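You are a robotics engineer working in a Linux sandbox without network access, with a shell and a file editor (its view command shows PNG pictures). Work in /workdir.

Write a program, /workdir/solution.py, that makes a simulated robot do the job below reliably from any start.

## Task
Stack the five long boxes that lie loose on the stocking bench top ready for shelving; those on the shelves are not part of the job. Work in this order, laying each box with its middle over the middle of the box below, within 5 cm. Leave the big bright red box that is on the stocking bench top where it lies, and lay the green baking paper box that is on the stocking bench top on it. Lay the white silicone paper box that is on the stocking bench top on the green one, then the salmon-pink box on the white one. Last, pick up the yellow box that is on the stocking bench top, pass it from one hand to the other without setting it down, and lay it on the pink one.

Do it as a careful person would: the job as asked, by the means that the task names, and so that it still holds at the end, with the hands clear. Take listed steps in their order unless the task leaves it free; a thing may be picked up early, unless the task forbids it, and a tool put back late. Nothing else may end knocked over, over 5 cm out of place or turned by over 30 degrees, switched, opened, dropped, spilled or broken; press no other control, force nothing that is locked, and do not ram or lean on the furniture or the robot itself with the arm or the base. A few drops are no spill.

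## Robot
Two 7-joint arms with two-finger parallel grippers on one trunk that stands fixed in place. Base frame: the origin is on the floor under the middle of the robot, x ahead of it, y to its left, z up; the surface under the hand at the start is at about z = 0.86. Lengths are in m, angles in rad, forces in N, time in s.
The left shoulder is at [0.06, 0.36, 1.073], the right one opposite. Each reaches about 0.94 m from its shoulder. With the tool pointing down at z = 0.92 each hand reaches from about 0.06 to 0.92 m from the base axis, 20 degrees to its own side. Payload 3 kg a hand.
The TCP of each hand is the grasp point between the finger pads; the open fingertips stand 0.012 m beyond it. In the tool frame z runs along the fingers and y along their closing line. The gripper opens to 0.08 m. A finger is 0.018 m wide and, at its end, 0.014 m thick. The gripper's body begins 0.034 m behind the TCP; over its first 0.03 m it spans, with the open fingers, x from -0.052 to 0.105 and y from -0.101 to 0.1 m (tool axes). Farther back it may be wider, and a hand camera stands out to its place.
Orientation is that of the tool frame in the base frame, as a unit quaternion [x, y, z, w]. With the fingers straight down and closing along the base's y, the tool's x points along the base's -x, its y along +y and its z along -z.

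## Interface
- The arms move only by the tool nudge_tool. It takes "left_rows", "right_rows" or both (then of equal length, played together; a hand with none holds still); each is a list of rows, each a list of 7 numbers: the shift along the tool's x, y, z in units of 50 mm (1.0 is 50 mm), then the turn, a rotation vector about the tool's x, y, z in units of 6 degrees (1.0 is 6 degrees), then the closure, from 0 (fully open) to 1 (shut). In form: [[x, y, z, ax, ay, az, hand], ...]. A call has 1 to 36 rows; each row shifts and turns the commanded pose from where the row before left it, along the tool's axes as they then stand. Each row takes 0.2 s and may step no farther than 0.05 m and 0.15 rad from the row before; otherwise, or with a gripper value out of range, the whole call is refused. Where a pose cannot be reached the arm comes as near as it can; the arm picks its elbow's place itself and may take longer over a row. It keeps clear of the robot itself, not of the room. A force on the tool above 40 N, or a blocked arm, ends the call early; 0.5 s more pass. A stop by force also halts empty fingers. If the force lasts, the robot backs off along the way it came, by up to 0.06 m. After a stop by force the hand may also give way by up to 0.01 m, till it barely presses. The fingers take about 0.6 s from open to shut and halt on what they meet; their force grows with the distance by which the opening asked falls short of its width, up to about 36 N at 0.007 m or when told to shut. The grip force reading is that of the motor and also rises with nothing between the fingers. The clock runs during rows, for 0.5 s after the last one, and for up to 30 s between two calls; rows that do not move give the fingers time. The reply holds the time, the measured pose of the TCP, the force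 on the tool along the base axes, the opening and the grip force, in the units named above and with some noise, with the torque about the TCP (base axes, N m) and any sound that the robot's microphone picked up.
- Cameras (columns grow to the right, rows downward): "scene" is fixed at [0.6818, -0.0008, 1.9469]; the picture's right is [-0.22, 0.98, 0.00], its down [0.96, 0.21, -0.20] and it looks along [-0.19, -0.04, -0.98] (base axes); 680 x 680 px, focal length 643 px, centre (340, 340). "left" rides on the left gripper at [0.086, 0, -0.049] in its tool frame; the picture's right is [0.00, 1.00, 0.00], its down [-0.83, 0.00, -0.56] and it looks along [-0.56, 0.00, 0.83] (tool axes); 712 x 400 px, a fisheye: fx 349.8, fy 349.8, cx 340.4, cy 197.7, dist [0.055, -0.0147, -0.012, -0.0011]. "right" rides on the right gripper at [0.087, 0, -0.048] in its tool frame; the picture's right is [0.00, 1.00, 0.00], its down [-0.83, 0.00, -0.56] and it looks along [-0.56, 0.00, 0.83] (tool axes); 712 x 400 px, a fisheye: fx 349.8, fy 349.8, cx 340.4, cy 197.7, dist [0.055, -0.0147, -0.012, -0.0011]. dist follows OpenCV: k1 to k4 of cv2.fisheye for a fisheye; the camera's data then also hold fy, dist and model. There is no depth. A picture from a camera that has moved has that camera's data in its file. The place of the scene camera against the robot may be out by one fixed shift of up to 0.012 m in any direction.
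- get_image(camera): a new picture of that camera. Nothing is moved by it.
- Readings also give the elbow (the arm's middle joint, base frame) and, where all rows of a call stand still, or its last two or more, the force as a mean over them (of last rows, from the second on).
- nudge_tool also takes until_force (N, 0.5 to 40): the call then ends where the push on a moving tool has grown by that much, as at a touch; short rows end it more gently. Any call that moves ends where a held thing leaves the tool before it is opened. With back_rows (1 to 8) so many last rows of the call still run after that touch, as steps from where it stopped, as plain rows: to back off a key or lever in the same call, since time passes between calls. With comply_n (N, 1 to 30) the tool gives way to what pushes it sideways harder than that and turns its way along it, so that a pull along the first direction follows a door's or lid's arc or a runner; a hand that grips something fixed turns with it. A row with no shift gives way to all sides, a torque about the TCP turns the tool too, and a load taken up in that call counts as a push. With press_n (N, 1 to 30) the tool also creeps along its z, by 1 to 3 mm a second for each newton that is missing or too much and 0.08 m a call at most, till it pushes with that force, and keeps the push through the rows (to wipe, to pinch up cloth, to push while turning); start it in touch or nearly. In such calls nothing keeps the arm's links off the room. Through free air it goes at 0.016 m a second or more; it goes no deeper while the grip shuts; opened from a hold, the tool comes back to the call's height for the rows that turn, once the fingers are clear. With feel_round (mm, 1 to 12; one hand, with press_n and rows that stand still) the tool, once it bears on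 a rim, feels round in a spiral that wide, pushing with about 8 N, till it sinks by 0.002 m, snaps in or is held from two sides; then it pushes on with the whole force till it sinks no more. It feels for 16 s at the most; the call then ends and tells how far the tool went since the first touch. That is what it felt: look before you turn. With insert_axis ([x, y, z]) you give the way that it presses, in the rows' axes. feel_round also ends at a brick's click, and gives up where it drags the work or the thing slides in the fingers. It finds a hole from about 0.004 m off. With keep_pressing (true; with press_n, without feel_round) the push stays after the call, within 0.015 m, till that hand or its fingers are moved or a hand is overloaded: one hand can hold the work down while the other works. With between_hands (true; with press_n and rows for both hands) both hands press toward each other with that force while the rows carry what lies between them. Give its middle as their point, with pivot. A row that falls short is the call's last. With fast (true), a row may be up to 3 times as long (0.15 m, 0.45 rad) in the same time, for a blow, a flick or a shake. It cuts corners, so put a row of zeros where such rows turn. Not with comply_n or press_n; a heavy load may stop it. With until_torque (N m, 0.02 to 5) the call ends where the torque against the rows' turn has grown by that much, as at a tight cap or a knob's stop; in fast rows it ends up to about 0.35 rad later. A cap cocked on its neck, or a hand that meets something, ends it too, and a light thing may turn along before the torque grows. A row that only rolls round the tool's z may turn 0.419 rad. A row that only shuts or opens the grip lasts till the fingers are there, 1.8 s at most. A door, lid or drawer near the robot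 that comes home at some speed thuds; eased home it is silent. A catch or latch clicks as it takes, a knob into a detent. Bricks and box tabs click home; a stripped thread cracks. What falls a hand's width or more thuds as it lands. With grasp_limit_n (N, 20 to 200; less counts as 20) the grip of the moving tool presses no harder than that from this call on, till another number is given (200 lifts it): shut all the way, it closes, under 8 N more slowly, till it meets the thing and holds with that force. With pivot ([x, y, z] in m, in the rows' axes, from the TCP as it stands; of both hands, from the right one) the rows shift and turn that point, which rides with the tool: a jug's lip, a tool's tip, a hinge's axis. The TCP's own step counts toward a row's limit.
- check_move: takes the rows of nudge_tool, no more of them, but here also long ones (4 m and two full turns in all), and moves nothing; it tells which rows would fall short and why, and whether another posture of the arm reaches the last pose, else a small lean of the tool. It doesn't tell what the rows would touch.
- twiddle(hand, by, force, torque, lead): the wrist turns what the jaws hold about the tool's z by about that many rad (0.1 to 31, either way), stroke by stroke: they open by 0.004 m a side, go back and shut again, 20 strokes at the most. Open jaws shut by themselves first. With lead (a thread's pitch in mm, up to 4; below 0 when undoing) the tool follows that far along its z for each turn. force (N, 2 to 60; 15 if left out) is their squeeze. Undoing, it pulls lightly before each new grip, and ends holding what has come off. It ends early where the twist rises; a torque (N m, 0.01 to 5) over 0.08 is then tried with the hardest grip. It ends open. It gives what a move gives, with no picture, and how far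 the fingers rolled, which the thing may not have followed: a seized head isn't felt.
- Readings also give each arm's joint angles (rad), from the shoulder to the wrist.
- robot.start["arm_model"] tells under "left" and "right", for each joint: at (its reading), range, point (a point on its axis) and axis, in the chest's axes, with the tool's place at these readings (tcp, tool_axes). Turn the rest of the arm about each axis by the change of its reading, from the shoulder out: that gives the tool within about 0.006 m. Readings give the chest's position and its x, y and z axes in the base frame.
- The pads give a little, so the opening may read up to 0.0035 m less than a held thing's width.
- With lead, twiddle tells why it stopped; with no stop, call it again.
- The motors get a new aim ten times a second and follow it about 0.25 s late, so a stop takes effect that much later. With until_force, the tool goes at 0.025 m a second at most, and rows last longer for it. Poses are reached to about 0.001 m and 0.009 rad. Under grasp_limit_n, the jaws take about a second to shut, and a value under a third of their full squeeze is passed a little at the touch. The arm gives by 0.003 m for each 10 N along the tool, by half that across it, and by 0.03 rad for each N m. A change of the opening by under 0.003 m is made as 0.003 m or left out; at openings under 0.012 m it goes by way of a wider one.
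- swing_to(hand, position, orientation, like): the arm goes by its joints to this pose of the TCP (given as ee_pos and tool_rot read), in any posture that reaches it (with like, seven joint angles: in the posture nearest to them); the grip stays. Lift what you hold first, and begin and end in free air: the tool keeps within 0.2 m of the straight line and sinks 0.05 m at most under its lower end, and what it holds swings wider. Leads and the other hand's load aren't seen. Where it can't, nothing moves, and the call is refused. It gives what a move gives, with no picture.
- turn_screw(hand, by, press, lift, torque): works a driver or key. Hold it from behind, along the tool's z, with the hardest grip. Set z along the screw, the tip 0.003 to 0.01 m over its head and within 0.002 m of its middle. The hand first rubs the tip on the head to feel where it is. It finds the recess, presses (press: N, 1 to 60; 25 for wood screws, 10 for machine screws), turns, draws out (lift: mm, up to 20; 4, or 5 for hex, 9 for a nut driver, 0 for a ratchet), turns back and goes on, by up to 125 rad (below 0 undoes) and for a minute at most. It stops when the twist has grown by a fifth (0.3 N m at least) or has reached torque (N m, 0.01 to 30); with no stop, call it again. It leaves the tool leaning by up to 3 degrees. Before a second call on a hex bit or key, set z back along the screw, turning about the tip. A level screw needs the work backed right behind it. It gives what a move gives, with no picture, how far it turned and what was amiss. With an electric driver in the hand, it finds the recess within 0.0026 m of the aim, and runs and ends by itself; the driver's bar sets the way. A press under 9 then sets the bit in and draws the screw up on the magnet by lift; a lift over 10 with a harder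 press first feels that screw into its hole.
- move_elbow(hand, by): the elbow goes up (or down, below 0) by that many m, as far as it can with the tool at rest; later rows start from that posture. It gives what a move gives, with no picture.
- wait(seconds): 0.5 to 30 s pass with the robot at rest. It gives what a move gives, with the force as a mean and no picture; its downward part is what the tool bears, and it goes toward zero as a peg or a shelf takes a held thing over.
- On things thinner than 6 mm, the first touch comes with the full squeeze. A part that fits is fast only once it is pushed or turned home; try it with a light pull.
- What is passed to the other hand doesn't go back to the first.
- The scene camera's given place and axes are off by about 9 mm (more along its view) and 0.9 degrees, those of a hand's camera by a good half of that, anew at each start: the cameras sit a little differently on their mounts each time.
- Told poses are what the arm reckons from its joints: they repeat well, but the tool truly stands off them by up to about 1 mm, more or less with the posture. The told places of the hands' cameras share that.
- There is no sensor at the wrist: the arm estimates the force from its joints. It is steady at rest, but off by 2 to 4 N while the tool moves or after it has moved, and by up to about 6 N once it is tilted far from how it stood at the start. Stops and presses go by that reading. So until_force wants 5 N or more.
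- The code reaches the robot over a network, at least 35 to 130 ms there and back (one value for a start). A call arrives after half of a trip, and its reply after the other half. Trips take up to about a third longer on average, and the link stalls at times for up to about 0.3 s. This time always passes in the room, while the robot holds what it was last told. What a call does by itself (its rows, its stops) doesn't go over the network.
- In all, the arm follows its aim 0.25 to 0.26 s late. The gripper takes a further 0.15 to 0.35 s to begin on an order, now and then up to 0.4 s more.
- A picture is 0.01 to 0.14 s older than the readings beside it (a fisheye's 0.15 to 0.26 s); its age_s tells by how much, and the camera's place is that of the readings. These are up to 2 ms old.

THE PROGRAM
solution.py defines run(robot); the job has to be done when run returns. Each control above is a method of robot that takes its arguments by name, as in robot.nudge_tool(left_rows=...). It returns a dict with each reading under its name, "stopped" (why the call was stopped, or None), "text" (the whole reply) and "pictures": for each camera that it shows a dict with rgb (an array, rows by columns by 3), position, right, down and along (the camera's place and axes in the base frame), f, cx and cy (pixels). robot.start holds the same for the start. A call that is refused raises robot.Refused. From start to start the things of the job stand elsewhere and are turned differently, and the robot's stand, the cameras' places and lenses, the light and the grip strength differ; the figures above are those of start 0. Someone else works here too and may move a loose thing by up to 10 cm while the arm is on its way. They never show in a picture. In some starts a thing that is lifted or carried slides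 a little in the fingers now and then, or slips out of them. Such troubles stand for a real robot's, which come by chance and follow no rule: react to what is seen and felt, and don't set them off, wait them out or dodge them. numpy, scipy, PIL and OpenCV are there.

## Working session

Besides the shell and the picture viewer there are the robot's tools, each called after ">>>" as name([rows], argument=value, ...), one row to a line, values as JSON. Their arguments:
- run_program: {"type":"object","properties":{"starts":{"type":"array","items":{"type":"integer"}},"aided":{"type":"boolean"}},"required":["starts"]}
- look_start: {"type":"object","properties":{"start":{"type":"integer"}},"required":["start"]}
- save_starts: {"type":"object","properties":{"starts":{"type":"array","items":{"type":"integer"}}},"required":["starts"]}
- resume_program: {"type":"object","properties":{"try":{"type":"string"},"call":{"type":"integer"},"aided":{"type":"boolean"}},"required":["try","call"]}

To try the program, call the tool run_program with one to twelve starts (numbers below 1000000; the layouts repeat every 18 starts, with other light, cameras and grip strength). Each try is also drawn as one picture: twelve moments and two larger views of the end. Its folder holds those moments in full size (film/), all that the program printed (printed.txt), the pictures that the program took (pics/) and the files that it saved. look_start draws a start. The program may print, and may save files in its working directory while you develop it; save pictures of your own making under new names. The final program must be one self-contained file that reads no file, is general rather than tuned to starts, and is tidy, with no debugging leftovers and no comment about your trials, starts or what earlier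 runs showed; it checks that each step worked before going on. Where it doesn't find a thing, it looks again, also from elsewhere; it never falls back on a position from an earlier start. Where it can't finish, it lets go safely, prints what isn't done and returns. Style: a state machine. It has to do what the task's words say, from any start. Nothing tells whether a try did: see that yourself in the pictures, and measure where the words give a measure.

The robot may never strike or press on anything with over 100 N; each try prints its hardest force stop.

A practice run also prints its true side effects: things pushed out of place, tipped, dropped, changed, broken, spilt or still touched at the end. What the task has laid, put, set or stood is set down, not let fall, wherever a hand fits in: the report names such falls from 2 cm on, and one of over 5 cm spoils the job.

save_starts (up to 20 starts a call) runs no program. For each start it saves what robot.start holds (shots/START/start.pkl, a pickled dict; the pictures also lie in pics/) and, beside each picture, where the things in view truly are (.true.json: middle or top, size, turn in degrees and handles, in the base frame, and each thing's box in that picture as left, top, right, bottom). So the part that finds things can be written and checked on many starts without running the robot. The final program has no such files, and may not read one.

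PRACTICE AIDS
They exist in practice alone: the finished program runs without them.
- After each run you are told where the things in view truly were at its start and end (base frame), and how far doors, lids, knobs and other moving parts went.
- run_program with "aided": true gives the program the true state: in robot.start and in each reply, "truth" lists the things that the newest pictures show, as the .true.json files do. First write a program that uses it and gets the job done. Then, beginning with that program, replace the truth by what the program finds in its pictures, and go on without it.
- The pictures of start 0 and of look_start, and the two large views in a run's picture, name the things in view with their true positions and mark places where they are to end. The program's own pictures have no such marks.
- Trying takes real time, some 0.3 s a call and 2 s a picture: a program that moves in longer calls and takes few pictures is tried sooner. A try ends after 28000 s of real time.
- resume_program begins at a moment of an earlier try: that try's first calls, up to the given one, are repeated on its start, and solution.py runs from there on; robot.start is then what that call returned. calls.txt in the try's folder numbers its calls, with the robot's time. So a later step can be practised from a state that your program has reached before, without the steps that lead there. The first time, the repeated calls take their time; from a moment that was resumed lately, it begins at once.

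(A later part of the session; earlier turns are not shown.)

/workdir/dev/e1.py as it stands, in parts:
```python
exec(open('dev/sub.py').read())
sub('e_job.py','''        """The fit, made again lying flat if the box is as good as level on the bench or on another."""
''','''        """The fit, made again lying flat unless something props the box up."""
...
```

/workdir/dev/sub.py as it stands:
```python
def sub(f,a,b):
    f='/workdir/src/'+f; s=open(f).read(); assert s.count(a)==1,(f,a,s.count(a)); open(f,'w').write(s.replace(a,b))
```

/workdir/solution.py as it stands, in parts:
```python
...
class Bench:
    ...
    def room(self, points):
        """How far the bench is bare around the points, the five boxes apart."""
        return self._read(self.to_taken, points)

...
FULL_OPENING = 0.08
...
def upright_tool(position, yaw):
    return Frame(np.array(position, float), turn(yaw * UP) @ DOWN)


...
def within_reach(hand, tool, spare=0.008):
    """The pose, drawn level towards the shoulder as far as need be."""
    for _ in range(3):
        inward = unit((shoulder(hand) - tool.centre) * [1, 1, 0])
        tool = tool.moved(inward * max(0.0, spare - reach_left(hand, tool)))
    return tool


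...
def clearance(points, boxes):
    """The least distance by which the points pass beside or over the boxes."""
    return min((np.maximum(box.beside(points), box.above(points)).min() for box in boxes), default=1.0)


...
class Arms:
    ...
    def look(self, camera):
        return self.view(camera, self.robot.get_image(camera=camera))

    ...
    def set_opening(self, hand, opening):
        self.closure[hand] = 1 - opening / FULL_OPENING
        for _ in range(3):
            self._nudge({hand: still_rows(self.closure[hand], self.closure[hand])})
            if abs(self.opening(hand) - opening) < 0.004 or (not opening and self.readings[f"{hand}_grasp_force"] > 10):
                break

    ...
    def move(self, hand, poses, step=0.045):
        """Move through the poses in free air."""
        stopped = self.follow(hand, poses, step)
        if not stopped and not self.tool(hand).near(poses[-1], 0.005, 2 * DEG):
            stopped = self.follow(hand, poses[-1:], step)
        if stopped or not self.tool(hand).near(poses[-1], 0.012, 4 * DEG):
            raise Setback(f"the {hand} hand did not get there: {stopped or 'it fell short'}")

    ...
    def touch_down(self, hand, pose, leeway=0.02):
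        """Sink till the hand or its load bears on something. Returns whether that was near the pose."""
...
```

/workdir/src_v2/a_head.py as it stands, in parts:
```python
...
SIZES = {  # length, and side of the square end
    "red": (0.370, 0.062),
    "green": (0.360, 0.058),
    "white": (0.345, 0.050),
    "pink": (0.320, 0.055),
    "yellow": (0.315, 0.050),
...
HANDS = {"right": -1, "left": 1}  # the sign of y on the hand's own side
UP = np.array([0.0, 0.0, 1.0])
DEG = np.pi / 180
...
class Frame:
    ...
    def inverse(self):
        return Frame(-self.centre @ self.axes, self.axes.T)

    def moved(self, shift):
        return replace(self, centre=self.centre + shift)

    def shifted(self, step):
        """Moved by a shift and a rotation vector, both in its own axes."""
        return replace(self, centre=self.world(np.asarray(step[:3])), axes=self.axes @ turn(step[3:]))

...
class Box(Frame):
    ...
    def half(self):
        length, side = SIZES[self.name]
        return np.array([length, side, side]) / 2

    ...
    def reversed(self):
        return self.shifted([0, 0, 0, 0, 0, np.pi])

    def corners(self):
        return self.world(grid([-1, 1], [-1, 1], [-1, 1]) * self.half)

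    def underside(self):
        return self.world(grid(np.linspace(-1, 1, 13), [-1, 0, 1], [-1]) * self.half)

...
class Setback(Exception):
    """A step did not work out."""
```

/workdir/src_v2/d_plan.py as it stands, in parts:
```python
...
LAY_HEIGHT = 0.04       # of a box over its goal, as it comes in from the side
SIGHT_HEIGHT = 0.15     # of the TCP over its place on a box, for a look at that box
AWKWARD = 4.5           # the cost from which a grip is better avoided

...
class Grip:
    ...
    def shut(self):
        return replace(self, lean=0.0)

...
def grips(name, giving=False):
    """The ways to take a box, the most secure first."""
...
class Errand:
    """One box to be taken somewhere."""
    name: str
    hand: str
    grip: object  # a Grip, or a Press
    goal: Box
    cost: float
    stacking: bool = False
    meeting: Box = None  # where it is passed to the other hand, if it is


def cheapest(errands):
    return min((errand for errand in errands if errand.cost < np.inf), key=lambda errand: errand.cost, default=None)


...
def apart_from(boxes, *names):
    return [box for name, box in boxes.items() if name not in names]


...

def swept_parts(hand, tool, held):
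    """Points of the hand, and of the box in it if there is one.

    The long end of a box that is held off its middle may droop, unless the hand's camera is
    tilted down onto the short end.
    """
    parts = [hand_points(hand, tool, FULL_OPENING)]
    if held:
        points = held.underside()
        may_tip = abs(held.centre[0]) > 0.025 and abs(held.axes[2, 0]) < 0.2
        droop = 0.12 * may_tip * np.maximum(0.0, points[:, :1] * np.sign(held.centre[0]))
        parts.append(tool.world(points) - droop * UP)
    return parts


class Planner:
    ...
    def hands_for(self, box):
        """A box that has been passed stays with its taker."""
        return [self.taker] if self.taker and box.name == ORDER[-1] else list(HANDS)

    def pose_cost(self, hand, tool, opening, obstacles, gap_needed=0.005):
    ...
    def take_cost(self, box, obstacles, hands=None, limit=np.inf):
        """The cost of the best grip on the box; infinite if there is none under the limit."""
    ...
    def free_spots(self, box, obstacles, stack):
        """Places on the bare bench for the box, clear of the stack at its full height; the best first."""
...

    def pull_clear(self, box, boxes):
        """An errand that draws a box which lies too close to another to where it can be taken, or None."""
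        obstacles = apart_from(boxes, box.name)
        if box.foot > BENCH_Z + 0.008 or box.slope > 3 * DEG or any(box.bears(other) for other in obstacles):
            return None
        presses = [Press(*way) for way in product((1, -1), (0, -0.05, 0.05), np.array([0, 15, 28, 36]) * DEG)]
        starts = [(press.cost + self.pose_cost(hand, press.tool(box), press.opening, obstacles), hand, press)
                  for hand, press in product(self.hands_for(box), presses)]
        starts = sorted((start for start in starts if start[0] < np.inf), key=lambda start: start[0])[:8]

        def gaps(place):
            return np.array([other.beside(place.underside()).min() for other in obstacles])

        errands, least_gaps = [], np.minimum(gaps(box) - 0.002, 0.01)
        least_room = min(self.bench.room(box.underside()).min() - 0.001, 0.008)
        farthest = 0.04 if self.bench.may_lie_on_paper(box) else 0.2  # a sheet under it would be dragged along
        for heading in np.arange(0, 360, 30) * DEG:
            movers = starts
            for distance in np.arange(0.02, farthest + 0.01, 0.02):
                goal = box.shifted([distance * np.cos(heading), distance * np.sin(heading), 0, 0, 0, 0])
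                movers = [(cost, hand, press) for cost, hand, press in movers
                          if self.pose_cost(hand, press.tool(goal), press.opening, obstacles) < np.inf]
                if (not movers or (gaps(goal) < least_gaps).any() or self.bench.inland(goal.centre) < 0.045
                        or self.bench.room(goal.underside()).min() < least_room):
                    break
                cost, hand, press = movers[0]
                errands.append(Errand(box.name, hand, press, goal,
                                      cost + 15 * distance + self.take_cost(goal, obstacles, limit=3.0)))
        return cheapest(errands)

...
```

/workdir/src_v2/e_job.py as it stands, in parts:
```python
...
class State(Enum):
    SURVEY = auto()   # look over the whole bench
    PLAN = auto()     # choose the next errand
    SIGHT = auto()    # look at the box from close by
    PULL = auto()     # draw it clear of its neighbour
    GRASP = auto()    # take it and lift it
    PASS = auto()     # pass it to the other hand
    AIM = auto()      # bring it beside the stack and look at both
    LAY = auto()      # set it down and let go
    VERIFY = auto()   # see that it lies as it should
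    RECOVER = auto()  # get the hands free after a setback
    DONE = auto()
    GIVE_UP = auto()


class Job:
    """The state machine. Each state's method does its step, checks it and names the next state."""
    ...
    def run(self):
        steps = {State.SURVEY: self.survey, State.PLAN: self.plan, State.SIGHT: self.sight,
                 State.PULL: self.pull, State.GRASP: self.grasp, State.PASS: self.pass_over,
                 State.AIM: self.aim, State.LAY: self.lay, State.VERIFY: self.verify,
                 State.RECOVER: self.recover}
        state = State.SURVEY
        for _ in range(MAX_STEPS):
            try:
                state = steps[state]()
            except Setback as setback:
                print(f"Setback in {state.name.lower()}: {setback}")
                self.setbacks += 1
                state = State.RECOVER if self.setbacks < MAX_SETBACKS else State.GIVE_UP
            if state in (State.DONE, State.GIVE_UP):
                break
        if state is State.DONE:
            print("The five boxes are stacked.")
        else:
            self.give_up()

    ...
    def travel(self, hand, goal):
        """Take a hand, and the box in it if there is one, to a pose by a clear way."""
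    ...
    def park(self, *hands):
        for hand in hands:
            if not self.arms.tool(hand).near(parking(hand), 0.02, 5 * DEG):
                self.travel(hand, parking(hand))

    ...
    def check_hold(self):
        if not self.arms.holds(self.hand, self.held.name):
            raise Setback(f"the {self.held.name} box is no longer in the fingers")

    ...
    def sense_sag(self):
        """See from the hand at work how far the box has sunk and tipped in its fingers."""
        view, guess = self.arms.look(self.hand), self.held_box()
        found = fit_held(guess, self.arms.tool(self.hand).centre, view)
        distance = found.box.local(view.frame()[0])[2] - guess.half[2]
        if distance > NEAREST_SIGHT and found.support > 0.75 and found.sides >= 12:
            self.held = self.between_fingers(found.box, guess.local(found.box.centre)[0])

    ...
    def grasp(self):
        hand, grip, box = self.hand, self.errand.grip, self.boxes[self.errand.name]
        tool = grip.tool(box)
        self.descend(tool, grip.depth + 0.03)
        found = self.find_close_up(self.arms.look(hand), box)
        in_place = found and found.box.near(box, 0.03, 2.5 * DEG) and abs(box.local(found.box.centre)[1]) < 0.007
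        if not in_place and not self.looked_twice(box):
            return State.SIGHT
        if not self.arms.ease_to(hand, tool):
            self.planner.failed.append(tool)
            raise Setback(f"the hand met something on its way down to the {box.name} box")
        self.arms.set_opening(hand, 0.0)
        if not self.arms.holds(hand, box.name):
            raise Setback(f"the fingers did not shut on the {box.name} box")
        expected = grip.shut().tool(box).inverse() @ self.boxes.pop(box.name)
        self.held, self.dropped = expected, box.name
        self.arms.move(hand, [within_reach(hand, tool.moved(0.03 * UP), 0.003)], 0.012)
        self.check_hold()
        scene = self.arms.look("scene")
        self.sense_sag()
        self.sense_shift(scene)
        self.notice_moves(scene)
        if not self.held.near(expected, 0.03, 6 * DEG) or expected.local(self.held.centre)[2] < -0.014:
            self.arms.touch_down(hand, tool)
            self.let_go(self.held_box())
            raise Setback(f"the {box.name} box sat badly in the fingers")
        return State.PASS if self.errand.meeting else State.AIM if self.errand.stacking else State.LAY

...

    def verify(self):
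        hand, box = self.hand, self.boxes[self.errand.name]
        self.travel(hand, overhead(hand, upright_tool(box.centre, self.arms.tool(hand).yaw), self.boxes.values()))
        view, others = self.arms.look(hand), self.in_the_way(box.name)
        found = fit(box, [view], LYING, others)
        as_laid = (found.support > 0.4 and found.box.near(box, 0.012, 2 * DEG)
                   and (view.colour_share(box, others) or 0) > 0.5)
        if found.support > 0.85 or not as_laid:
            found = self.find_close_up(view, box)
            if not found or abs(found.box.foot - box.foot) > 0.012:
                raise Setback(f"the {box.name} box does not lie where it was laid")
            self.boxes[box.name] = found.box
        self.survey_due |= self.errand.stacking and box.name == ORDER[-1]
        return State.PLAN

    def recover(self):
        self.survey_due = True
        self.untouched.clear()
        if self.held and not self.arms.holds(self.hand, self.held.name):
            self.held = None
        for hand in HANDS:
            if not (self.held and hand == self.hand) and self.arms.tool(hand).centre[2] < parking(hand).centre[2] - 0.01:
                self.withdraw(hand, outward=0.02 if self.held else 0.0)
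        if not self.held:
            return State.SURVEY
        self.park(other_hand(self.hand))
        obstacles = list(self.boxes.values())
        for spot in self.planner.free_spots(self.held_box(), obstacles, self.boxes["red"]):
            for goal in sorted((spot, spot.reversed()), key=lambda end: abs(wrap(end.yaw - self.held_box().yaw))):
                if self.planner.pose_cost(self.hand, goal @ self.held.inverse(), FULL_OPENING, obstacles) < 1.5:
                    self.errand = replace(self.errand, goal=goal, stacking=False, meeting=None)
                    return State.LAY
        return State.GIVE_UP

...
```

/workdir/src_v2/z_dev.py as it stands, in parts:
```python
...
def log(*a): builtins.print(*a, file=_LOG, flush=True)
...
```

```bash
cd /workdir; cat src/z_dev.py dev/build.sh dev/sub.py dev/replay.py dev/t_carton.py dev/sum.py; ls runs | tail -30
```

```text
# ---- development wrapper
import builtins, pickle, time as _time, traceback
_LOG = open('log.txt', 'w')
_N = {'red':'zip bag box','green':'baking paper box','white':'silicone paper box','pink':'kitchen foil box','yellow':'cling film box'}
def log(*a): builtins.print(*a, file=_LOG, flush=True)
_J = []
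_INJECT = 0
_MEDDLE = 0
def print(*a):
    log('!!', *a); builtins.print(f"[{_J[0].arms.readings['t']:.0f}s]", *[str(x)[:130] for x in a])
class _Spy:
    def __init__(s, robot):
        s._r = robot; s.start = robot.start; s.Refused = robot.Refused; s.calls = []; s.truth = {}; s.note('start', {}, robot.start)
        s.rng = np.random.default_rng(int(np.asarray(robot.start['pictures']['scene']['rgb']).sum())); s.budget = _INJECT; s.state = ''
    def note(s, k, kw, r):
        s.calls.append((k, kw, {a: b for a, b in r.items() if a != 'pictures'}))
        for t in r.get('truth') or []:
            for n, m in _N.items():
                if t['name'] == m:
                    o = s.truth.get(n); j = _J[0] if _J else None
                    if o and np.linalg.norm(np.subtract(o['centre'], t['centre'])) > 0.004 and j and n in j.boxes and np.linalg.norm(j.boxes[n].centre - t['centre']) > 0.008:
                        log(f"   MOVED {n} call {len(s.calls)-1} t {r.get('t')} {o['centre']} {o['yaw']} -> {t['centre']} {t['yaw']} tilt {t['tilt']} L {r.get('left_ee_pos')} R {r.get('right_ee_pos')}")
                    s.truth[n] = t
        if r.get('stopped'):
            h = 'left' if 'left_rows' in kw else 'right'
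            log(f"   stop call {len(s.calls)-1} {r['stopped'][:90]} at {r[h+'_ee_pos']} F {r[h+'_contact_force']}")
    def __getattr__(s, k):
        def f(**kw):
            j = _J[0] if _J else None; key = j and j.held and j.hand + '_rows'; hit = False
            if k == 'nudge_tool' and s.budget and key in kw and 'until_force' not in kw and len(kw[key]) >= 7 and kw[key][0][6] == 1:
                rows = kw[key]; side = sum(np.hypot(r[0], r[1]) for r in rows) * 0.05
                if side > 0.1 and s.rng.random() < {'lay': 0.6, 'aim': 0.1}.get(s.state, 0) * {'yellow': 1.6, 'pink': 0.5}.get(j.held.name, 0.2):
                    n = int(s.rng.integers(1, len(rows) - 4)); s.budget -= 1; hit = True
                    kw = {**kw, key: rows[:n] + [[*r[:6], 0.0] for r in rows[n:n + 3]]}
            r = getattr(s._r, k)(**kw)
            if hit: r['stopped'] = f'injected in row {n} of {len(rows)}'
            if k == 'get_image' and j: r['state'] = dict(at=s.state, hand=j.hand, held=j.held and (j.held.centre, j.held.axes, j.held.name), boxes={n: (b.centre, b.axes) for n, b in j.boxes.items()}, cams={n: (c.error.copy(), c.bench) for n, c in j.arms.cameras.items()})
            s.note(k, kw, r)
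            if hit: log('   FELL', j.held.name, {a: b for a, b in (s.truth.get(j.held.name) or {}).items() if a in ('centre', 'yaw', 'tilt')})
            return r
        return f
def _err(spy, b):
    t = spy.truth.get(b.name)
    s = f"{b.name[0]}({b.centre[0]:.3f},{b.centre[1]:.3f},{b.centre[2]:.3f},{b.yaw/DEG:.0f},{b.slope/DEG:.1f})"
    if t:
        e = (b.centre - t['centre']) @ b.axes * 1000
        s += f"e[{e[0]:.0f},{e[1]:.0f},{e[2]:.0f},{wrap(b.yaw/DEG-t['yaw'],180):.1f},t{t['tilt']}]"
    return s
def _meddle(job, spy):
    import copy
    rng = spy.rng; twin = Job.__new__(Job)
    twin.__dict__.update({k: v for k, v in job.__dict__.items() if not callable(v)})
    twin.boxes = dict(job.boxes); twin.untouched = set(); twin.planner = copy.copy(job.planner); twin.planner.taker = None; twin.planner.failed = []
    stack = stack_of(job.boxes); loose = [n for n, b in job.boxes.items() if b not in stack]
    u = rng.random()
    name = 'red' if len(stack) == 1 and u < 0.5 else job.errand.name if u < 0.8 else str(rng.choice(loose))
    box = job.boxes[name]; obstacles = apart_from(job.boxes, name); errand = None
    for _ in range(400):
        a, d = rng.uniform(0, 6.283), rng.uniform(0.02, 0.10)
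        goal = Box.flat(name, box.centre[:2] + d * np.array([np.cos(a), np.sin(a)]), box.yaw + rng.uniform(-20, 20) * DEG * (rng.random() < 0.6))
        if twin.planner.bench.room(goal.underside()).min() > 0.005 and min(o.beside(goal.underside()).min() for o in obstacles) > 0.025:
            errand = twin.planner.carry(box, goal, obstacles, HANDS)
            if errand and abs(wrap(errand.goal.yaw - box.yaw)) < 1 and errand.cost < 4: break
            errand = None
    if not errand: return False
    keep = dict(job.arms.aims); width = {h: FULL_OPENING * (1 - job.arms.closure[h]) for h in HANDS}
    twin.errand, twin.hand = errand, errand.hand
    try:
        if twin.sight() is State.GRASP and twin.grasp() is State.LAY: twin.lay()
    except Setback as e:
        log('   meddling fell short', e); twin.recover(); twin.survey()
    twin.park(*HANDS)
    for h in HANDS:
        twin.arms.set_opening(h, width[h]); twin.travel(h, keep[h])
    b = twin.boxes.get(name, goal)
    log(f'   MOVED by meddling before {spy.state}: {name} by {np.round(b.centre - box.centre, 3)[:2]} {wrap(b.yaw - box.yaw, np.pi) / DEG:.0f} deg, call {len(spy.calls) - 1}')
    return True
def run(robot):
    meddles = [_MEDDLE]
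    spy = _Spy(robot); job = Job(spy); _J.append(job)
    def wrap_state(n):
        f = getattr(job, n)
        def g(*a):
            spy.state = n
            if meddles[0] and n in ('sight', 'grasp') and not job.survey_due and spy.rng.random() < 0.35: meddles[0] -= _meddle(job, spy)
            c = _time.process_time(); r = f(*a); e = job.errand
            s = f"{n:9s} t{job.arms.readings['t']:.0f} call{len(spy.calls)-1} cpu{_time.process_time()-c:.1f} "
            if n == 'survey': s += ' '.join(_err(spy, b) for b in job.boxes.values()) + ' cam ' + str({k: np.round(c.error*[1e3,1e3,1e3,57,57,57],1).tolist() for k, c in job.arms.cameras.items()})
            elif n == 'plan' and r is State.SIGHT and isinstance(e.grip, Press): s += f"{e.name} {e.hand} pull c{e.cost:.1f} press{e.grip.way},{e.grip.offset},{e.grip.tilt/DEG:.0f} by {np.round(e.goal.centre-job.boxes[e.name].centre,2)}"
            elif n == 'plan' and r is State.SIGHT: s += f"{e.name} {e.hand} {'stack' if e.stacking else 'aside'} c{e.cost:.1f} grip{np.round([e.grip.way,e.grip.offset,e.grip.depth,e.grip.opening,e.grip.tilt/DEG,e.grip.lean/DEG],3).tolist()} goal {np.round(e.goal.centre,3)} {e.goal.yaw/DEG:.0f} meet {e.meeting and np.round(e.meeting.centre,2)}"
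            elif job.held: s += 'held ' + _err(spy, job.held_box()) + f" F{job.arms.readings[job.hand+'_grasp_force']} q{job.arms.readings[job.hand+'_joint angles']}"
            elif e and e.name in job.boxes: s += _err(spy, job.boxes[e.name])
            log(s); return r
        setattr(job, n, g)
    for n in 'survey plan sight pull grasp pass_over aim lay verify recover'.split(): wrap_state(n)
    try: job.run()
    except Exception: log(traceback.format_exc()); raise
    finally: pickle.dump(spy.calls, open('calls.pkl', 'wb'))
#!/bin/bash
cd /workdir; cat src/[a-e]_*.py > dev/clean.py
if [ "$1" = clean ]; then cp dev/clean.py solution.py; else cat dev/clean.py src/z_dev.py | sed "s/^_INJECT = 0/_INJECT = ${1:-0}/; s/^_MEDDLE = 0/_MEDDLE = ${2:-0}/" > solution.py; fi
python3 -m py_compile solution.py && wc -l solution.py
def sub(f,a,b):
    f='/workdir/src/'+f; s=open(f).read(); assert s.count(a)==1,(f,a,s.count(a)); open(f,'w').write(s.replace(a,b))
"""Replay a try's calls into the current code, up to a call; keeps the job and all views."""
import sys,glob,json,pickle; sys.path.insert(0,'/workdir/dev')
from mont import mont
from data import NAMES
exec(open('/workdir/dev/clean.py').read())
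class Halt(BaseException): pass
def folder(n): return glob.glob(f'/workdir/runs/{int(n):03d}_*' if isinstance(n,int) else f'/workdir/runs/{int(n.split(":")[0]):03d}_start{n.split(":")[1]}')[0]
def pic(f):
    p=json.load(open(f[:-4]+'.json')); p={k:(np.array(v) if k in('position','right','down','along') else v) for k,v in p.items()}
    p['rgb']=cv2.imread(f)[...,::-1].copy(); p['file']=f; return p
def load_calls(n):
    d=folder(n); calls=pickle.load(open(d+'/calls.pkl','rb'))
    files=sorted((f for f in glob.glob(d+'/pics/*.png')),key=lambda f:int(f.split('/')[-1].split('_')[0]))
    first=[f for f in files if '/000_' in f]; rest=[f for f in files if '/000_' not in f]
    calls[0][2]['pictures']={f.split('_')[-1][:-4]:pic(f) for f in first}
    for k,kw,r in calls:
        if k=='get_image' and rest: f=rest.pop(0); assert kw['camera'] in f; r['file']=f
    return calls
class Fake:
    class Refused(Exception): pass
    def __init__(s,n,upto): s.calls=load_calls(n); s.start=s.calls[0][2]; s.i=0; s.upto=upto; s.truth={}; s.note(s.start)
    def note(s,r):
        for t in r.get('truth') or []:
            for n,m in NAMES.items():
                if t['name']==m: s.truth[n]=t
    def __getattr__(s,k):
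        def f(**kw):
            s.i+=1
            if s.i>s.upto or s.i>=len(s.calls): raise Halt('limit')
            kk,kkw,r=s.calls[s.i]
            if kk!=k or set(kw)!=set(kkw) or kw.get('camera')!=kkw.get('camera'): raise Halt(f'mismatch at {s.i}: {k} {kk}')
            if 'file' in r: r['pictures']={kw['camera']:pic(r['file'])}
            s.note(r); return r
        return f
def replay(n,upto):
    fake=Fake(n,upto); job=Job(fake); job.views={}; look=job.arms.look
    def spy(c):
        v=look(c); job.views[fake.i]=v; return v
    job.arms.look=spy; job.fake=fake
    try: job.run()
    except Halt as h: print('halt:',h)
    return job
def tbox(calls,i,n):
    for k,kw,r in calls[i::-1]:
        for t in r.get('truth') or []:
            if t['name']==NAMES[n]: return Box(np.array(t['centre']),turn(t['yaw']*DEG*UP),n),t['tilt']
def job_at(calls,i,like=None):
    """The job as it stood when call i (a picture) was made, and that view."""
    job=Job(type('R',(),{'start':calls[0][2]})); r=calls[i][2]
    job.arms.readings=next(c[2] for c in calls[i::-1] if 't' in c[2]); st=r.get('state')
    if st:
        job.boxes={n:Box(c,a,n) for n,(c,a) in st['boxes'].items()}; job.hand=st['hand']; job.held=st['held'] and Box(*st['held'])
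        for n,(e,b) in st['cams'].items(): job.arms.cameras[n].error=e; job.arms.cameras[n].bench=b
    elif like: job.arms.cameras=like.arms.cameras
    cam=calls[i][1]['camera']
    return job,job.arms.view(cam,{'pictures':{cam:pic(r['file'])}})
def draw(view,fits=(),boxes=(),mask=False):
    im=np.ascontiguousarray(view.lens['rgb'][...,::-1]).copy()
    if mask:
        P=grid(np.arange(0,1.3,.01),np.arange(-1,1,.01),[0.9]); s=view.shows(P)
        for u in view.project(P[~s]): cv2.circle(im,tuple(np.int32(np.clip(u,-9,9999)).tolist()),1,(255,0,0),-1)
    for b in boxes:
        for u in edge_points(view,b,())[1]: cv2.circle(im,tuple(np.int32((u-.5)*16).tolist()),20,(255,255,0),-1,shift=4)
    for f in fits:
        for o in f.outlines:
            if o.view is view:
                for u in view.project(f.box.world(o.sought)): cv2.circle(im,tuple(np.int32((u-.5)*16).tolist()),16,(0,255,255),-1,shift=4)
                for u,m in zip(o.pixels,o.misfit(f.box)): cv2.circle(im,tuple(np.int32((u-.5)*16).tolist()),20,(255,0,255) if abs(m)<2.2 else (0,0,0),-1,shift=4)
    return im
def sb(b): return f"{b.name}({b.centre[0]:.3f},{b.centre[1]:.3f},{b.centre[2]:.3f},{b.yaw/DEG:.1f},{b.slope/DEG:.1f})"
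def sf(f): return f and f"{sb(f.box)} sides{f.sides} ends{f.ends} sup{f.support:.2f}"
if __name__=='__main__':
    calls=load_calls(sys.argv[1]); fs=[calls[int(i)][2]['file'] for i in sys.argv[2:]]; mont(fs,'/workdir/dev/a.png',2 if len(fs)>1 else 1,1.0)
import sys; sys.path.insert(0,'dev')
from replay import *
import io,contextlib
def surveyed(n):
    fake=Fake(n,12); job=Job(fake); views=[]; look=job.arms.look
    def spy(c):
        v=look(c); views.append((c,v)); return v
    job.arms.look=spy
    job.survey(); job.scene=views[0][1]; job.views=views
    return job
if __name__=='__main__':
  for n in sys.argv[1:]:
    try: job=surveyed(n)
    except Halt as h: print(n,'halt',h); continue
    p=job.boxes['pink']; b=job.planner.bench
    near,r,l=b.carton
    ob=apart_from(job.boxes,'pink')
    print(n,'layout',int(n.split(':')[1])%18,'pink',np.round(p.centre[:2],3),'near-px %.3f right %.3f left %.3f'%(near-p.centre[0],r-p.centre[1],l-p.centre[1]),'cost now %.1f alone %.1f'%(job.planner.take_cost(p,ob),job.planner.take_cost(p,[])),flush=True)
import sys,glob,re
for d in sorted(glob.glob(f'/workdir/runs/{int(sys.argv[1]):03d}_*'),key=lambda d:int(d.split('start')[1])):
    if len(sys.argv)>2 and d.split('start')[1] not in sys.argv[2:]: continue
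    L=open(d+'/log.txt').read().split('\n'); out=[]; worst={}; prev=''; n=0
    for l in L:
        k=l.split(' ')[0]
        for m in re.finditer(r'e\[(-?\d+),(-?\d+),(-?\d+),(-?[\d.]+),t(\d+)',l):
            v=[abs(float(x)) for x in m.groups()]; w=worst.setdefault(k,[0]*5); worst[k]=[max(a,b) for a,b in zip(w,v)]
        if k=='plan' and 'grip' in l:
            p=l.split(); g=re.search(r'grip\[(.*?)\]',l).group(1).replace(' ','').split(',')
            out.append(f"{p[4][0]}{p[5][0].upper()}{'>' if p[6]=='aside' else ''}"+('' if g[1:]==['0.0','0.023','0.08','0.0','0.0'] else '['+','.join(x.replace('0.0','.0') if len(x)>3 else x[:-2] for x in g[1:])+']'))
        if k=='plan' and ' pull ' in l: p=l.split(); out.append(f"{p[4][0]}{p[5][0].upper()}~"+l.split(' pull ')[1].replace(' ','_'))
        if k=='sight' and prev=='grasp': out.append('(relook)')
        if (k=='!!' and 'are stacked' not in l and 'get there: injected' not in l and 'get there: stopped in' not in l) or 'MOVED' in l or 'FELL' in l or ('stop call' in l and 'as was asked' not in l) or 'Error' in l:
            n+=1
            if n<30 and "left the tool" not in l and "injected" not in l: out.append('\n      '+l.strip()[:170]+'\n     ')
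        if k: prev=k
    print(d.split('/')[-1],' '.join(out))
    print('      err',' '.join(f"{k}:{'/'.join(f'{x:g}' for x in v[:4])}" for k,v in worst.items() if k in('survey','sight','grasp','pass_over','aim','verify')))
034_start306
034_start307
034_start308
034_start309
034_start310
034_start311
037_start308
037_start310
037_start312
037_start313
037_start314
037_start315
037_start316
037_start317
037_start318
037_start319
037_start320
037_start321
038_start400
038_start401
038_start402
038_start403
038_start404
038_start405
038_start406
038_start407
038_start408
038_start409
038_start410
038_start411
```

```bash
cd /workdir; cat > dev/edit1.py <<'EOF'
exec(open('dev/sub.py').read())
sub('a_head.py','''    def corners(self):
''','''    def tipped(self, angle):
        """Turned towards its y axis, about its lower edge on that side."""
        edge = self.half * [0, 1, -1]
        return self.shifted([*edge, -angle, 0, 0]).shifted([*-edge, 0, 0, 0])

    def rolled(self):
        """Where it lies after a quarter turn that way."""
        return self.shifted([0, 2 * self.half[1] + 0.01, 0, 0, 0, 0])

    def corners(self):
''')
sub('d_plan.py','''AWKWARD = 4.5 ''','''ROLL_LEAN = 34 * DEG    # of a box on its edge; any more, and the gripper's body meets the bench
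AWKWARD = 4.5 ''')
sub('d_plan.py','''    stacking: bool = False
''','''    stacking: bool = False
    rolling: bool = False
''')
sub('d_plan.py','''def swept_parts(hand, tool, held):
''','''def roll_stroke(tool, box):
    """The way of the loosened fingers, as they push a box that stands on its edge over and leave it."""
    return [tool.moved(ahead * box.axes[:, 1] + rise * UP) for ahead, rise in ((0.02, 0.005), (0.06, 0.03))]


def swept_parts(hand, tool, held):
''')
sub('d_plan.py','''    def pull_clear(self, box, boxes):
''','''    def turn_over(self, box, boxes):
        """An errand that rolls the box by a quarter turn towards its y axis, on the bare bench; or None."""
        obstacles = apart_from(boxes, box.name)
        takes = []
        for hand, way in product(self.hands_for(box), (1, -1)):
            takes.append(cheapest(
                Errand(box.name, hand, grip, box, grip.cost + self.pose_cost(hand, grip.tool(box), grip.opening, obstacles))
                for grip in grips(box.name) if grip.way == way and grip.depth < 0.02 and not grip.tilt))
        takes = sorted(filter(None, takes), key=lambda take: take.cost)
        for spot in self.free_spots(box, obstacles, boxes["red"]) if takes else ():
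            for goal, take in product((spot, spot.reversed()), takes):
                landing, tool = goal.rolled(), take.grip.shut().tool(goal.tipped(ROLL_LEAN))
                if (self.bench.room(landing.underside()).min() > 0.02 and clearance(landing.underside(), obstacles) > 0.03
                        and all(self.pose_cost(take.hand, pose, FULL_OPENING, obstacles, 0.015) < 0.7
                                for pose in (take.grip.shut().tool(goal), tool, *roll_stroke(tool, goal)))
                        and self.take_cost(landing, obstacles, limit=1.5) < np.inf):
                    return replace(take, goal=goal, rolling=True)
        return None

    def pull_clear(self, box, boxes):
''')
sub('e_job.py','''    VERIFY = auto() ''','''    ROLL = auto()     # or set it on its edge and let it over, if its lid is not on top
    VERIFY = auto() ''')
sub('e_job.py','''State.LAY: self.lay, State.VERIFY: self.verify,
                 State.RECOVER: self.recover}''','''State.LAY: self.lay, State.ROLL: self.roll,
                 State.VERIFY: self.verify, State.RECOVER: self.recover}''')
sub('e_job.py','''        return State.PASS if self.errand.meeting else''','''        if self.errand.rolling:
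            return State.ROLL
        return State.PASS if self.errand.meeting else''')
sub('e_job.py','''    def verify(self):
''','''    def roll(self):
        hand, goal = self.hand, self.errand.goal
        self.travel(hand, within_reach(hand, (goal @ self.held.inverse()).moved(LAY_HEIGHT * UP), 0.003))
        self.sense_sag()
        tool = goal.tipped(ROLL_LEAN) @ self.held.inverse()
        self.arms.move(hand, [tool.moved(0.02 * UP)], 0.025)
        self.check_hold()
        if not self.arms.touch_down(hand, tool):
            raise Setback(f"the {goal.name} box did not come to rest on its edge")
        self.boxes[goal.name], self.held = goal.rolled(), None
        self.arms.set_opening(hand, SIZES[goal.name][1] + 0.012)
        stroke = roll_stroke(self.arms.aims[hand], goal)
        self.arms.move(hand, stroke, 0.006)
        self.arms.move(hand, [within_reach(hand, upright_tool(stroke[-1].centre + 0.08 * UP, tool.yaw))], 0.03)
        return State.VERIFY

    def verify(self):
''')
sub('e_job.py','''goal=goal, stacking=False, meeting=None)''','''goal=goal, stacking=False, rolling=False, meeting=None)''')
sub('z_dev.py',"lay verify recover'","lay roll verify recover'")
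sub('z_dev.py',"{'stack' if e.stacking else 'aside'}","{'stack' if e.stacking else 'roll' if e.rolling else 'aside'}")
EOF
python3 dev/edit1.py
cat > dev/x_roll.py <<'EOF'

# experiment: roll each box through its four faces
_base_run = run
def _xplan(job):
    spy = job.arms.robot
    if job.survey_due: return State.SURVEY
    todo = job.__dict__.setdefault('todo', [n for n in _XNAMES for _ in range(4)])
    if job.__dict__.pop('did', None):
        todo.pop(0); job.park(*HANDS); job.arms.look('scene')
        log('   FELL face', job.errand.name, {a: b for a, b in (spy.truth.get(job.errand.name) or {}).items() if a in ('centre', 'yaw', 'tilt')})
    while todo:
        box = job.boxes.get(todo[0])
        job.errand = box and job.planner.turn_over(box, job.boxes)
        if job.errand:
            job.hand = job.errand.hand
            return State.SIGHT
        log('!! no roll for', todo[0]); todo.pop(0)
    return State.DONE
_roll = Job.roll
def _xroll(job):
    r = _roll(job); job.did = True; return r
Job.plan = _xplan; Job.roll = _xroll
_XNAMES = ('green', 'white', 'pink', 'yellow')
EOF
dev/build.sh && cat dev/x_roll.py >> solution.py && python3 -m py_compile solution.py
```

```text
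1886 solution.py
```

>>> run_program(starts=[0], aided=true)

```text
start 0: the program ran to its end; ended at 870 s after 513 calls; force stops 1, the hardest at 40 N; side effects: foil spare tipped; picture: runs/039_start0/film.png
truly, at the start (base frame, m): baking paper box middle [0.465, -0.147, 0.889], turned -93.0 degrees; zip bag box middle [0.67, -0.251, 0.891], turned 78.0 degrees; silicone paper box middle [0.832, -0.12, 0.885], turned -97.0 degrees; kitchen foil box middle [0.755, 0.23, 0.888], turned -90.0 degrees; cling film box middle [0.525, 0.251, 0.885], turned 77.0 degrees; front carton flap middle [0.894, 0.205, 1.007], turned to 128.0 degrees (shut 0.0, open 150.0)
truly, at the end (base frame, m): baking paper box middle [0.466, -0.161, 0.889], turned -90.0 degrees; zip bag box middle [0.67, -0.251, 0.891], turned 78.0 degrees; silicone paper box middle [0.832, -0.12, 0.885], turned -97.0 degrees; kitchen foil box middle [0.704, 0.217, 0.887], turned -135.0 degrees; cling film box middle [0.51, 0.299, 0.885], turned -91.0 degrees; ink pad middle [0.52, 0.55, 0.868], turned -90.0 degrees; sponge middle [0.52, 0.7, 0.876]
truly, parts that move: front carton flap turns from 0 (shut) to 150 (open) degrees: 128 at the start, 128 to 128.1 on the way, 128.1 at the end; right cupboard door turns from 0 (shut) to 105 (open) degrees: 0 at the start, 0 to 0 on the way, 0 at the end; right carton flap turns from 0 (shut) to 150 (open) degrees: 112 at the start, 112 to 112 on the way, 112 at the end; back carton flap turns from 0 (shut) to 150 (open) degrees: 102 at the start, 102 to 102 on the way, 102 at the end; clear key slides from 0 (shut) to 4 (open) mm: -0 at the start, -0 to -0 on the way, -0 at the end; print key slides from 0 (shut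) to 4 (open) mm: -0 at the start, -0 to -0 on the way, -0 at the end; kitchen scale tare button slides from 0 (shut) to 2 (open) mm: -0 at the start, -0 to -0 on the way, -0 at the end; station power switch turns from -12 (shut) to 12 (open) degrees: 12 at the start, 12 to 12 on the way, 12 at the end
[313s] Setback in roll: the left hand did not get there: stopped in row 9 (left hand): the force on the tool passed its limit at 40 N (th
[397s] Setback in verify: the yellow box does not lie where it was laid
[438s] Setback in sight: the yellow box is not where it was
[454s] Setback in sight: the yellow box is not where it was
[469s] Setback in sight: the yellow box is not where it was
[485s] Setback in sight: the yellow box is not where it was
[501s] Setback in sight: the yellow box is not where it was
[517s] Setback in sight: the yellow box is not where it was
[532s] Setback in sight: the yellow box is not where it was
[548s] Setback in sight: the yellow box is not where it was
[564s] Setback in sight: the yellow box is not where it was
[580s] Setback in sight: the yellow box is not where it was
[595s] Setback in sight: the yellow box is not where it was
[611s] Setback in sight: the yellow box is not where it was
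[627s] Setback in sight: the yellow box is not where it was
[643s] Setback in sight: the yellow box is not where it was
[659s] Setback in sight: the yellow box is not where it was
[675s] Setback in sight: the yellow box is not where it was
[690s] Setback in sight: the yellow box is not where it was
[706s] Setback in sight: the yellow box is not where it was
[723s] Setback in sight: the yellow box is not where it was
[738s] Setback in sight: the yellow box is not where it was
[754s] Setback in sight: the yellow box is not where it was
[770s] Setback in sight: the yellow box is not where it was
[786s] Setback in sight: the yellow box is not where it was
[801s] Setback in sight: the yellow box is not where it was
[817s] Setback in sight: the yellow box is not where it was
[833s] Setback in sight: the yellow box is not where it was
[849s] Setback in sight: the yellow box is not where it was
[865s] Setback in sight: the yellow box is not where it was
[870s] Not done. Not seen to be stacked: green, white, pink, yellow
```

```bash
cd /workdir; grep -E "FELL|!!|stop call|^plan" runs/039_start0/log.txt | grep -v "as was asked" | head -50 | cut -c1-220
```

```text
plan      t7 call5 cpu0.4 green right roll c0.4 grip[-1.0, 0.0, 0.019, 0.08, 0.0, 0.0] goal [ 0.52  -0.16   0.889] 90 meet None
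   FELL face green {'centre': [0.466, -0.16, 0.889], 'yaw': -90.0, 'tilt': 90}
plan      t48 call25 cpu0.5 green right roll c0.4 grip[-1.0, 0.0, 0.019, 0.08, 0.0, 0.0] goal [ 0.52  -0.16   0.889] 90 meet None
   FELL face green {'centre': [0.465, -0.16, 0.889], 'yaw': -90.0, 'tilt': 180}
plan      t84 call46 cpu0.5 green right roll c0.4 grip[-1.0, 0.0, 0.019, 0.08, 0.0, 0.0] goal [ 0.52  -0.16   0.889] 90 meet None
   FELL face green {'centre': [0.465, -0.159, 0.889], 'yaw': -90.0, 'tilt': 90}
plan      t120 call67 cpu0.4 green right roll c0.4 grip[-1.0, 0.0, 0.019, 0.08, 0.0, 0.0] goal [ 0.52  -0.16   0.889] 90 meet None
plan      t124 call69 cpu0.4 green left roll c0.4 grip[1.0, 0.0, 0.019, 0.08, 0.0, 0.0] goal [ 0.52  -0.16   0.889] 90 meet None
   FELL face green {'centre': [0.466, -0.161, 0.889], 'yaw': -90.0, 'tilt': 0}
!! no roll for white
!! no roll for white
!! no roll for white
!! no roll for white
plan      t166 call90 cpu1.9 pink left roll c0.4 grip[1.0, 0.0, 0.019, 0.08, 0.0, 0.0] goal [0.74  0.18  0.888] 45 meet None
   FELL face pink {'centre': [0.704, 0.215, 0.887], 'yaw': -135.0, 'tilt': 90}
plan      t206 call111 cpu0.6 pink left roll c0.6 grip[1.0, 0.0, 0.019, 0.08, 0.0, 0.0] goal [0.74  0.18  0.888] 45 meet None
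   FELL face pink {'centre': [0.703, 0.217, 0.887], 'yaw': -135.0, 'tilt': 180}
plan      t244 call133 cpu0.6 pink left roll c0.6 grip[1.0, 0.0, 0.019, 0.08, 0.0, 0.0] goal [0.74  0.18  0.888] 45 meet None
   FELL face pink {'centre': [0.705, 0.214, 0.887], 'yaw': -135.0, 'tilt': 90}
plan      t282 call154 cpu0.5 pink left roll c0.6 grip[1.0, 0.0, 0.019, 0.08, 0.0, 0.0] goal [0.74  0.18  0.888] 45 meet None
plan      t286 call156 cpu0.4 pink left roll c0.6 grip[1.0, 0.0, 0.019, 0.08, 0.0, 0.0] goal [0.74  0.18  0.888] 45 meet None
   stop call 172 stopped in row 9 (left hand): the force on the tool passed its limit at 40 N (the readings at [0.6988, 0.2235, 0.9177] F [2.4, 0.9, 1.4]
!! Setback in roll: the left hand did not get there: stopped in row 9 (left hand): the force on the tool passed its limit at 40 N (the readings are from after the stop); the commanded pose is now the measured one
plan      t320 call176 cpu0.4 pink left roll c0.6 grip[1.0, 0.0, 0.019, 0.08, 0.0, 0.0] goal [0.74  0.18  0.888] 45 meet None
   FELL face pink {'centre': [0.704, 0.217, 0.887], 'yaw': -135.0, 'tilt': 90}
plan      t356 call196 cpu0.5 yellow left roll c1.3 grip[-1.0, 0.0, 0.019, 0.08, 0.0, 0.0] goal [0.46  0.3   0.885] -90 meet None
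!! Setback in verify: the yellow box does not lie where it was laid
   FELL face yellow {'centre': [0.51, 0.299, 0.885], 'yaw': -91.0, 'tilt': 90}
plan      t430 call234 cpu0.4 yellow left roll c0.4 grip[-1.0, 0.0, 0.019, 0.08, 0.0, 0.0] goal [0.46  0.3   0.885] -90 meet None
!! Setback in sight: the yellow box is not where it was
plan      t444 call244 cpu0.4 yellow left roll c0.4 grip[-1.0, 0.0, 0.019, 0.08, 0.0, 0.0] goal [0.46  0.3   0.885] -90 meet None
!! Setback in sight: the yellow box is not where it was
plan      t459 call254 cpu0.4 yellow left roll c0.4 grip[-1.0, 0.0, 0.019, 0.08, 0.0, 0.0] goal [0.46  0.3   0.885] -90 meet None
!! Setback in sight: the yellow box is not where it was
plan      t475 call264 cpu0.4 yellow left roll c0.4 grip[-1.0, 0.0, 0.019, 0.08, 0.0, 0.0] goal [0.46  0.3   0.885] -90 meet None
!! Setback in sight: the yellow box is not where it was
plan      t491 call274 cpu0.4 yellow left roll c0.4 grip[-1.0, 0.0, 0.019, 0.08, 0.0, 0.0] goal [0.46  0.3   0.885] -90 meet None
!! Setback in sight: the yellow box is not where it was
plan      t507 call284 cpu0.4 yellow left roll c0.4 grip[-1.0, 0.0, 0.019, 0.08, 0.0, 0.0] goal [0.46  0.3   0.885] -90 meet None
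!! Setback in sight: the yellow box is not where it was
plan      t522 call294 cpu0.4 yellow left roll c0.4 grip[-1.0, 0.0, 0.019, 0.08, 0.0, 0.0] goal [0.46  0.3   0.885] -90 meet None
!! Setback in sight: the yellow box is not where it was
plan      t538 call304 cpu0.4 yellow left roll c0.4 grip[-1.0, 0.0, 0.019, 0.08, 0.0, 0.0] goal [0.46  0.3   0.885] -90 meet None
!! Setback in sight: the yellow box is not where it was
plan      t554 call314 cpu0.4 yellow left roll c0.4 grip[-1.0, 0.0, 0.019, 0.08, 0.0, 0.0] goal [0.46  0.3   0.885] -90 meet None
!! Setback in sight: the yellow box is not where it was
plan      t569 call324 cpu0.4 yellow left roll c0.4 grip[-1.0, 0.0, 0.019, 0.08, 0.0, 0.0] goal [0.46  0.3   0.885] -90 meet None
!! Setback in sight: the yellow box is not where it was
plan      t585 call334 cpu0.4 yellow left roll c0.4 grip[-1.0, 0.0, 0.019, 0.08, 0.0, 0.0] goal [0.46  0.3   0.885] -90 meet None
!! Setback in sight: the yellow box is not where it was
```

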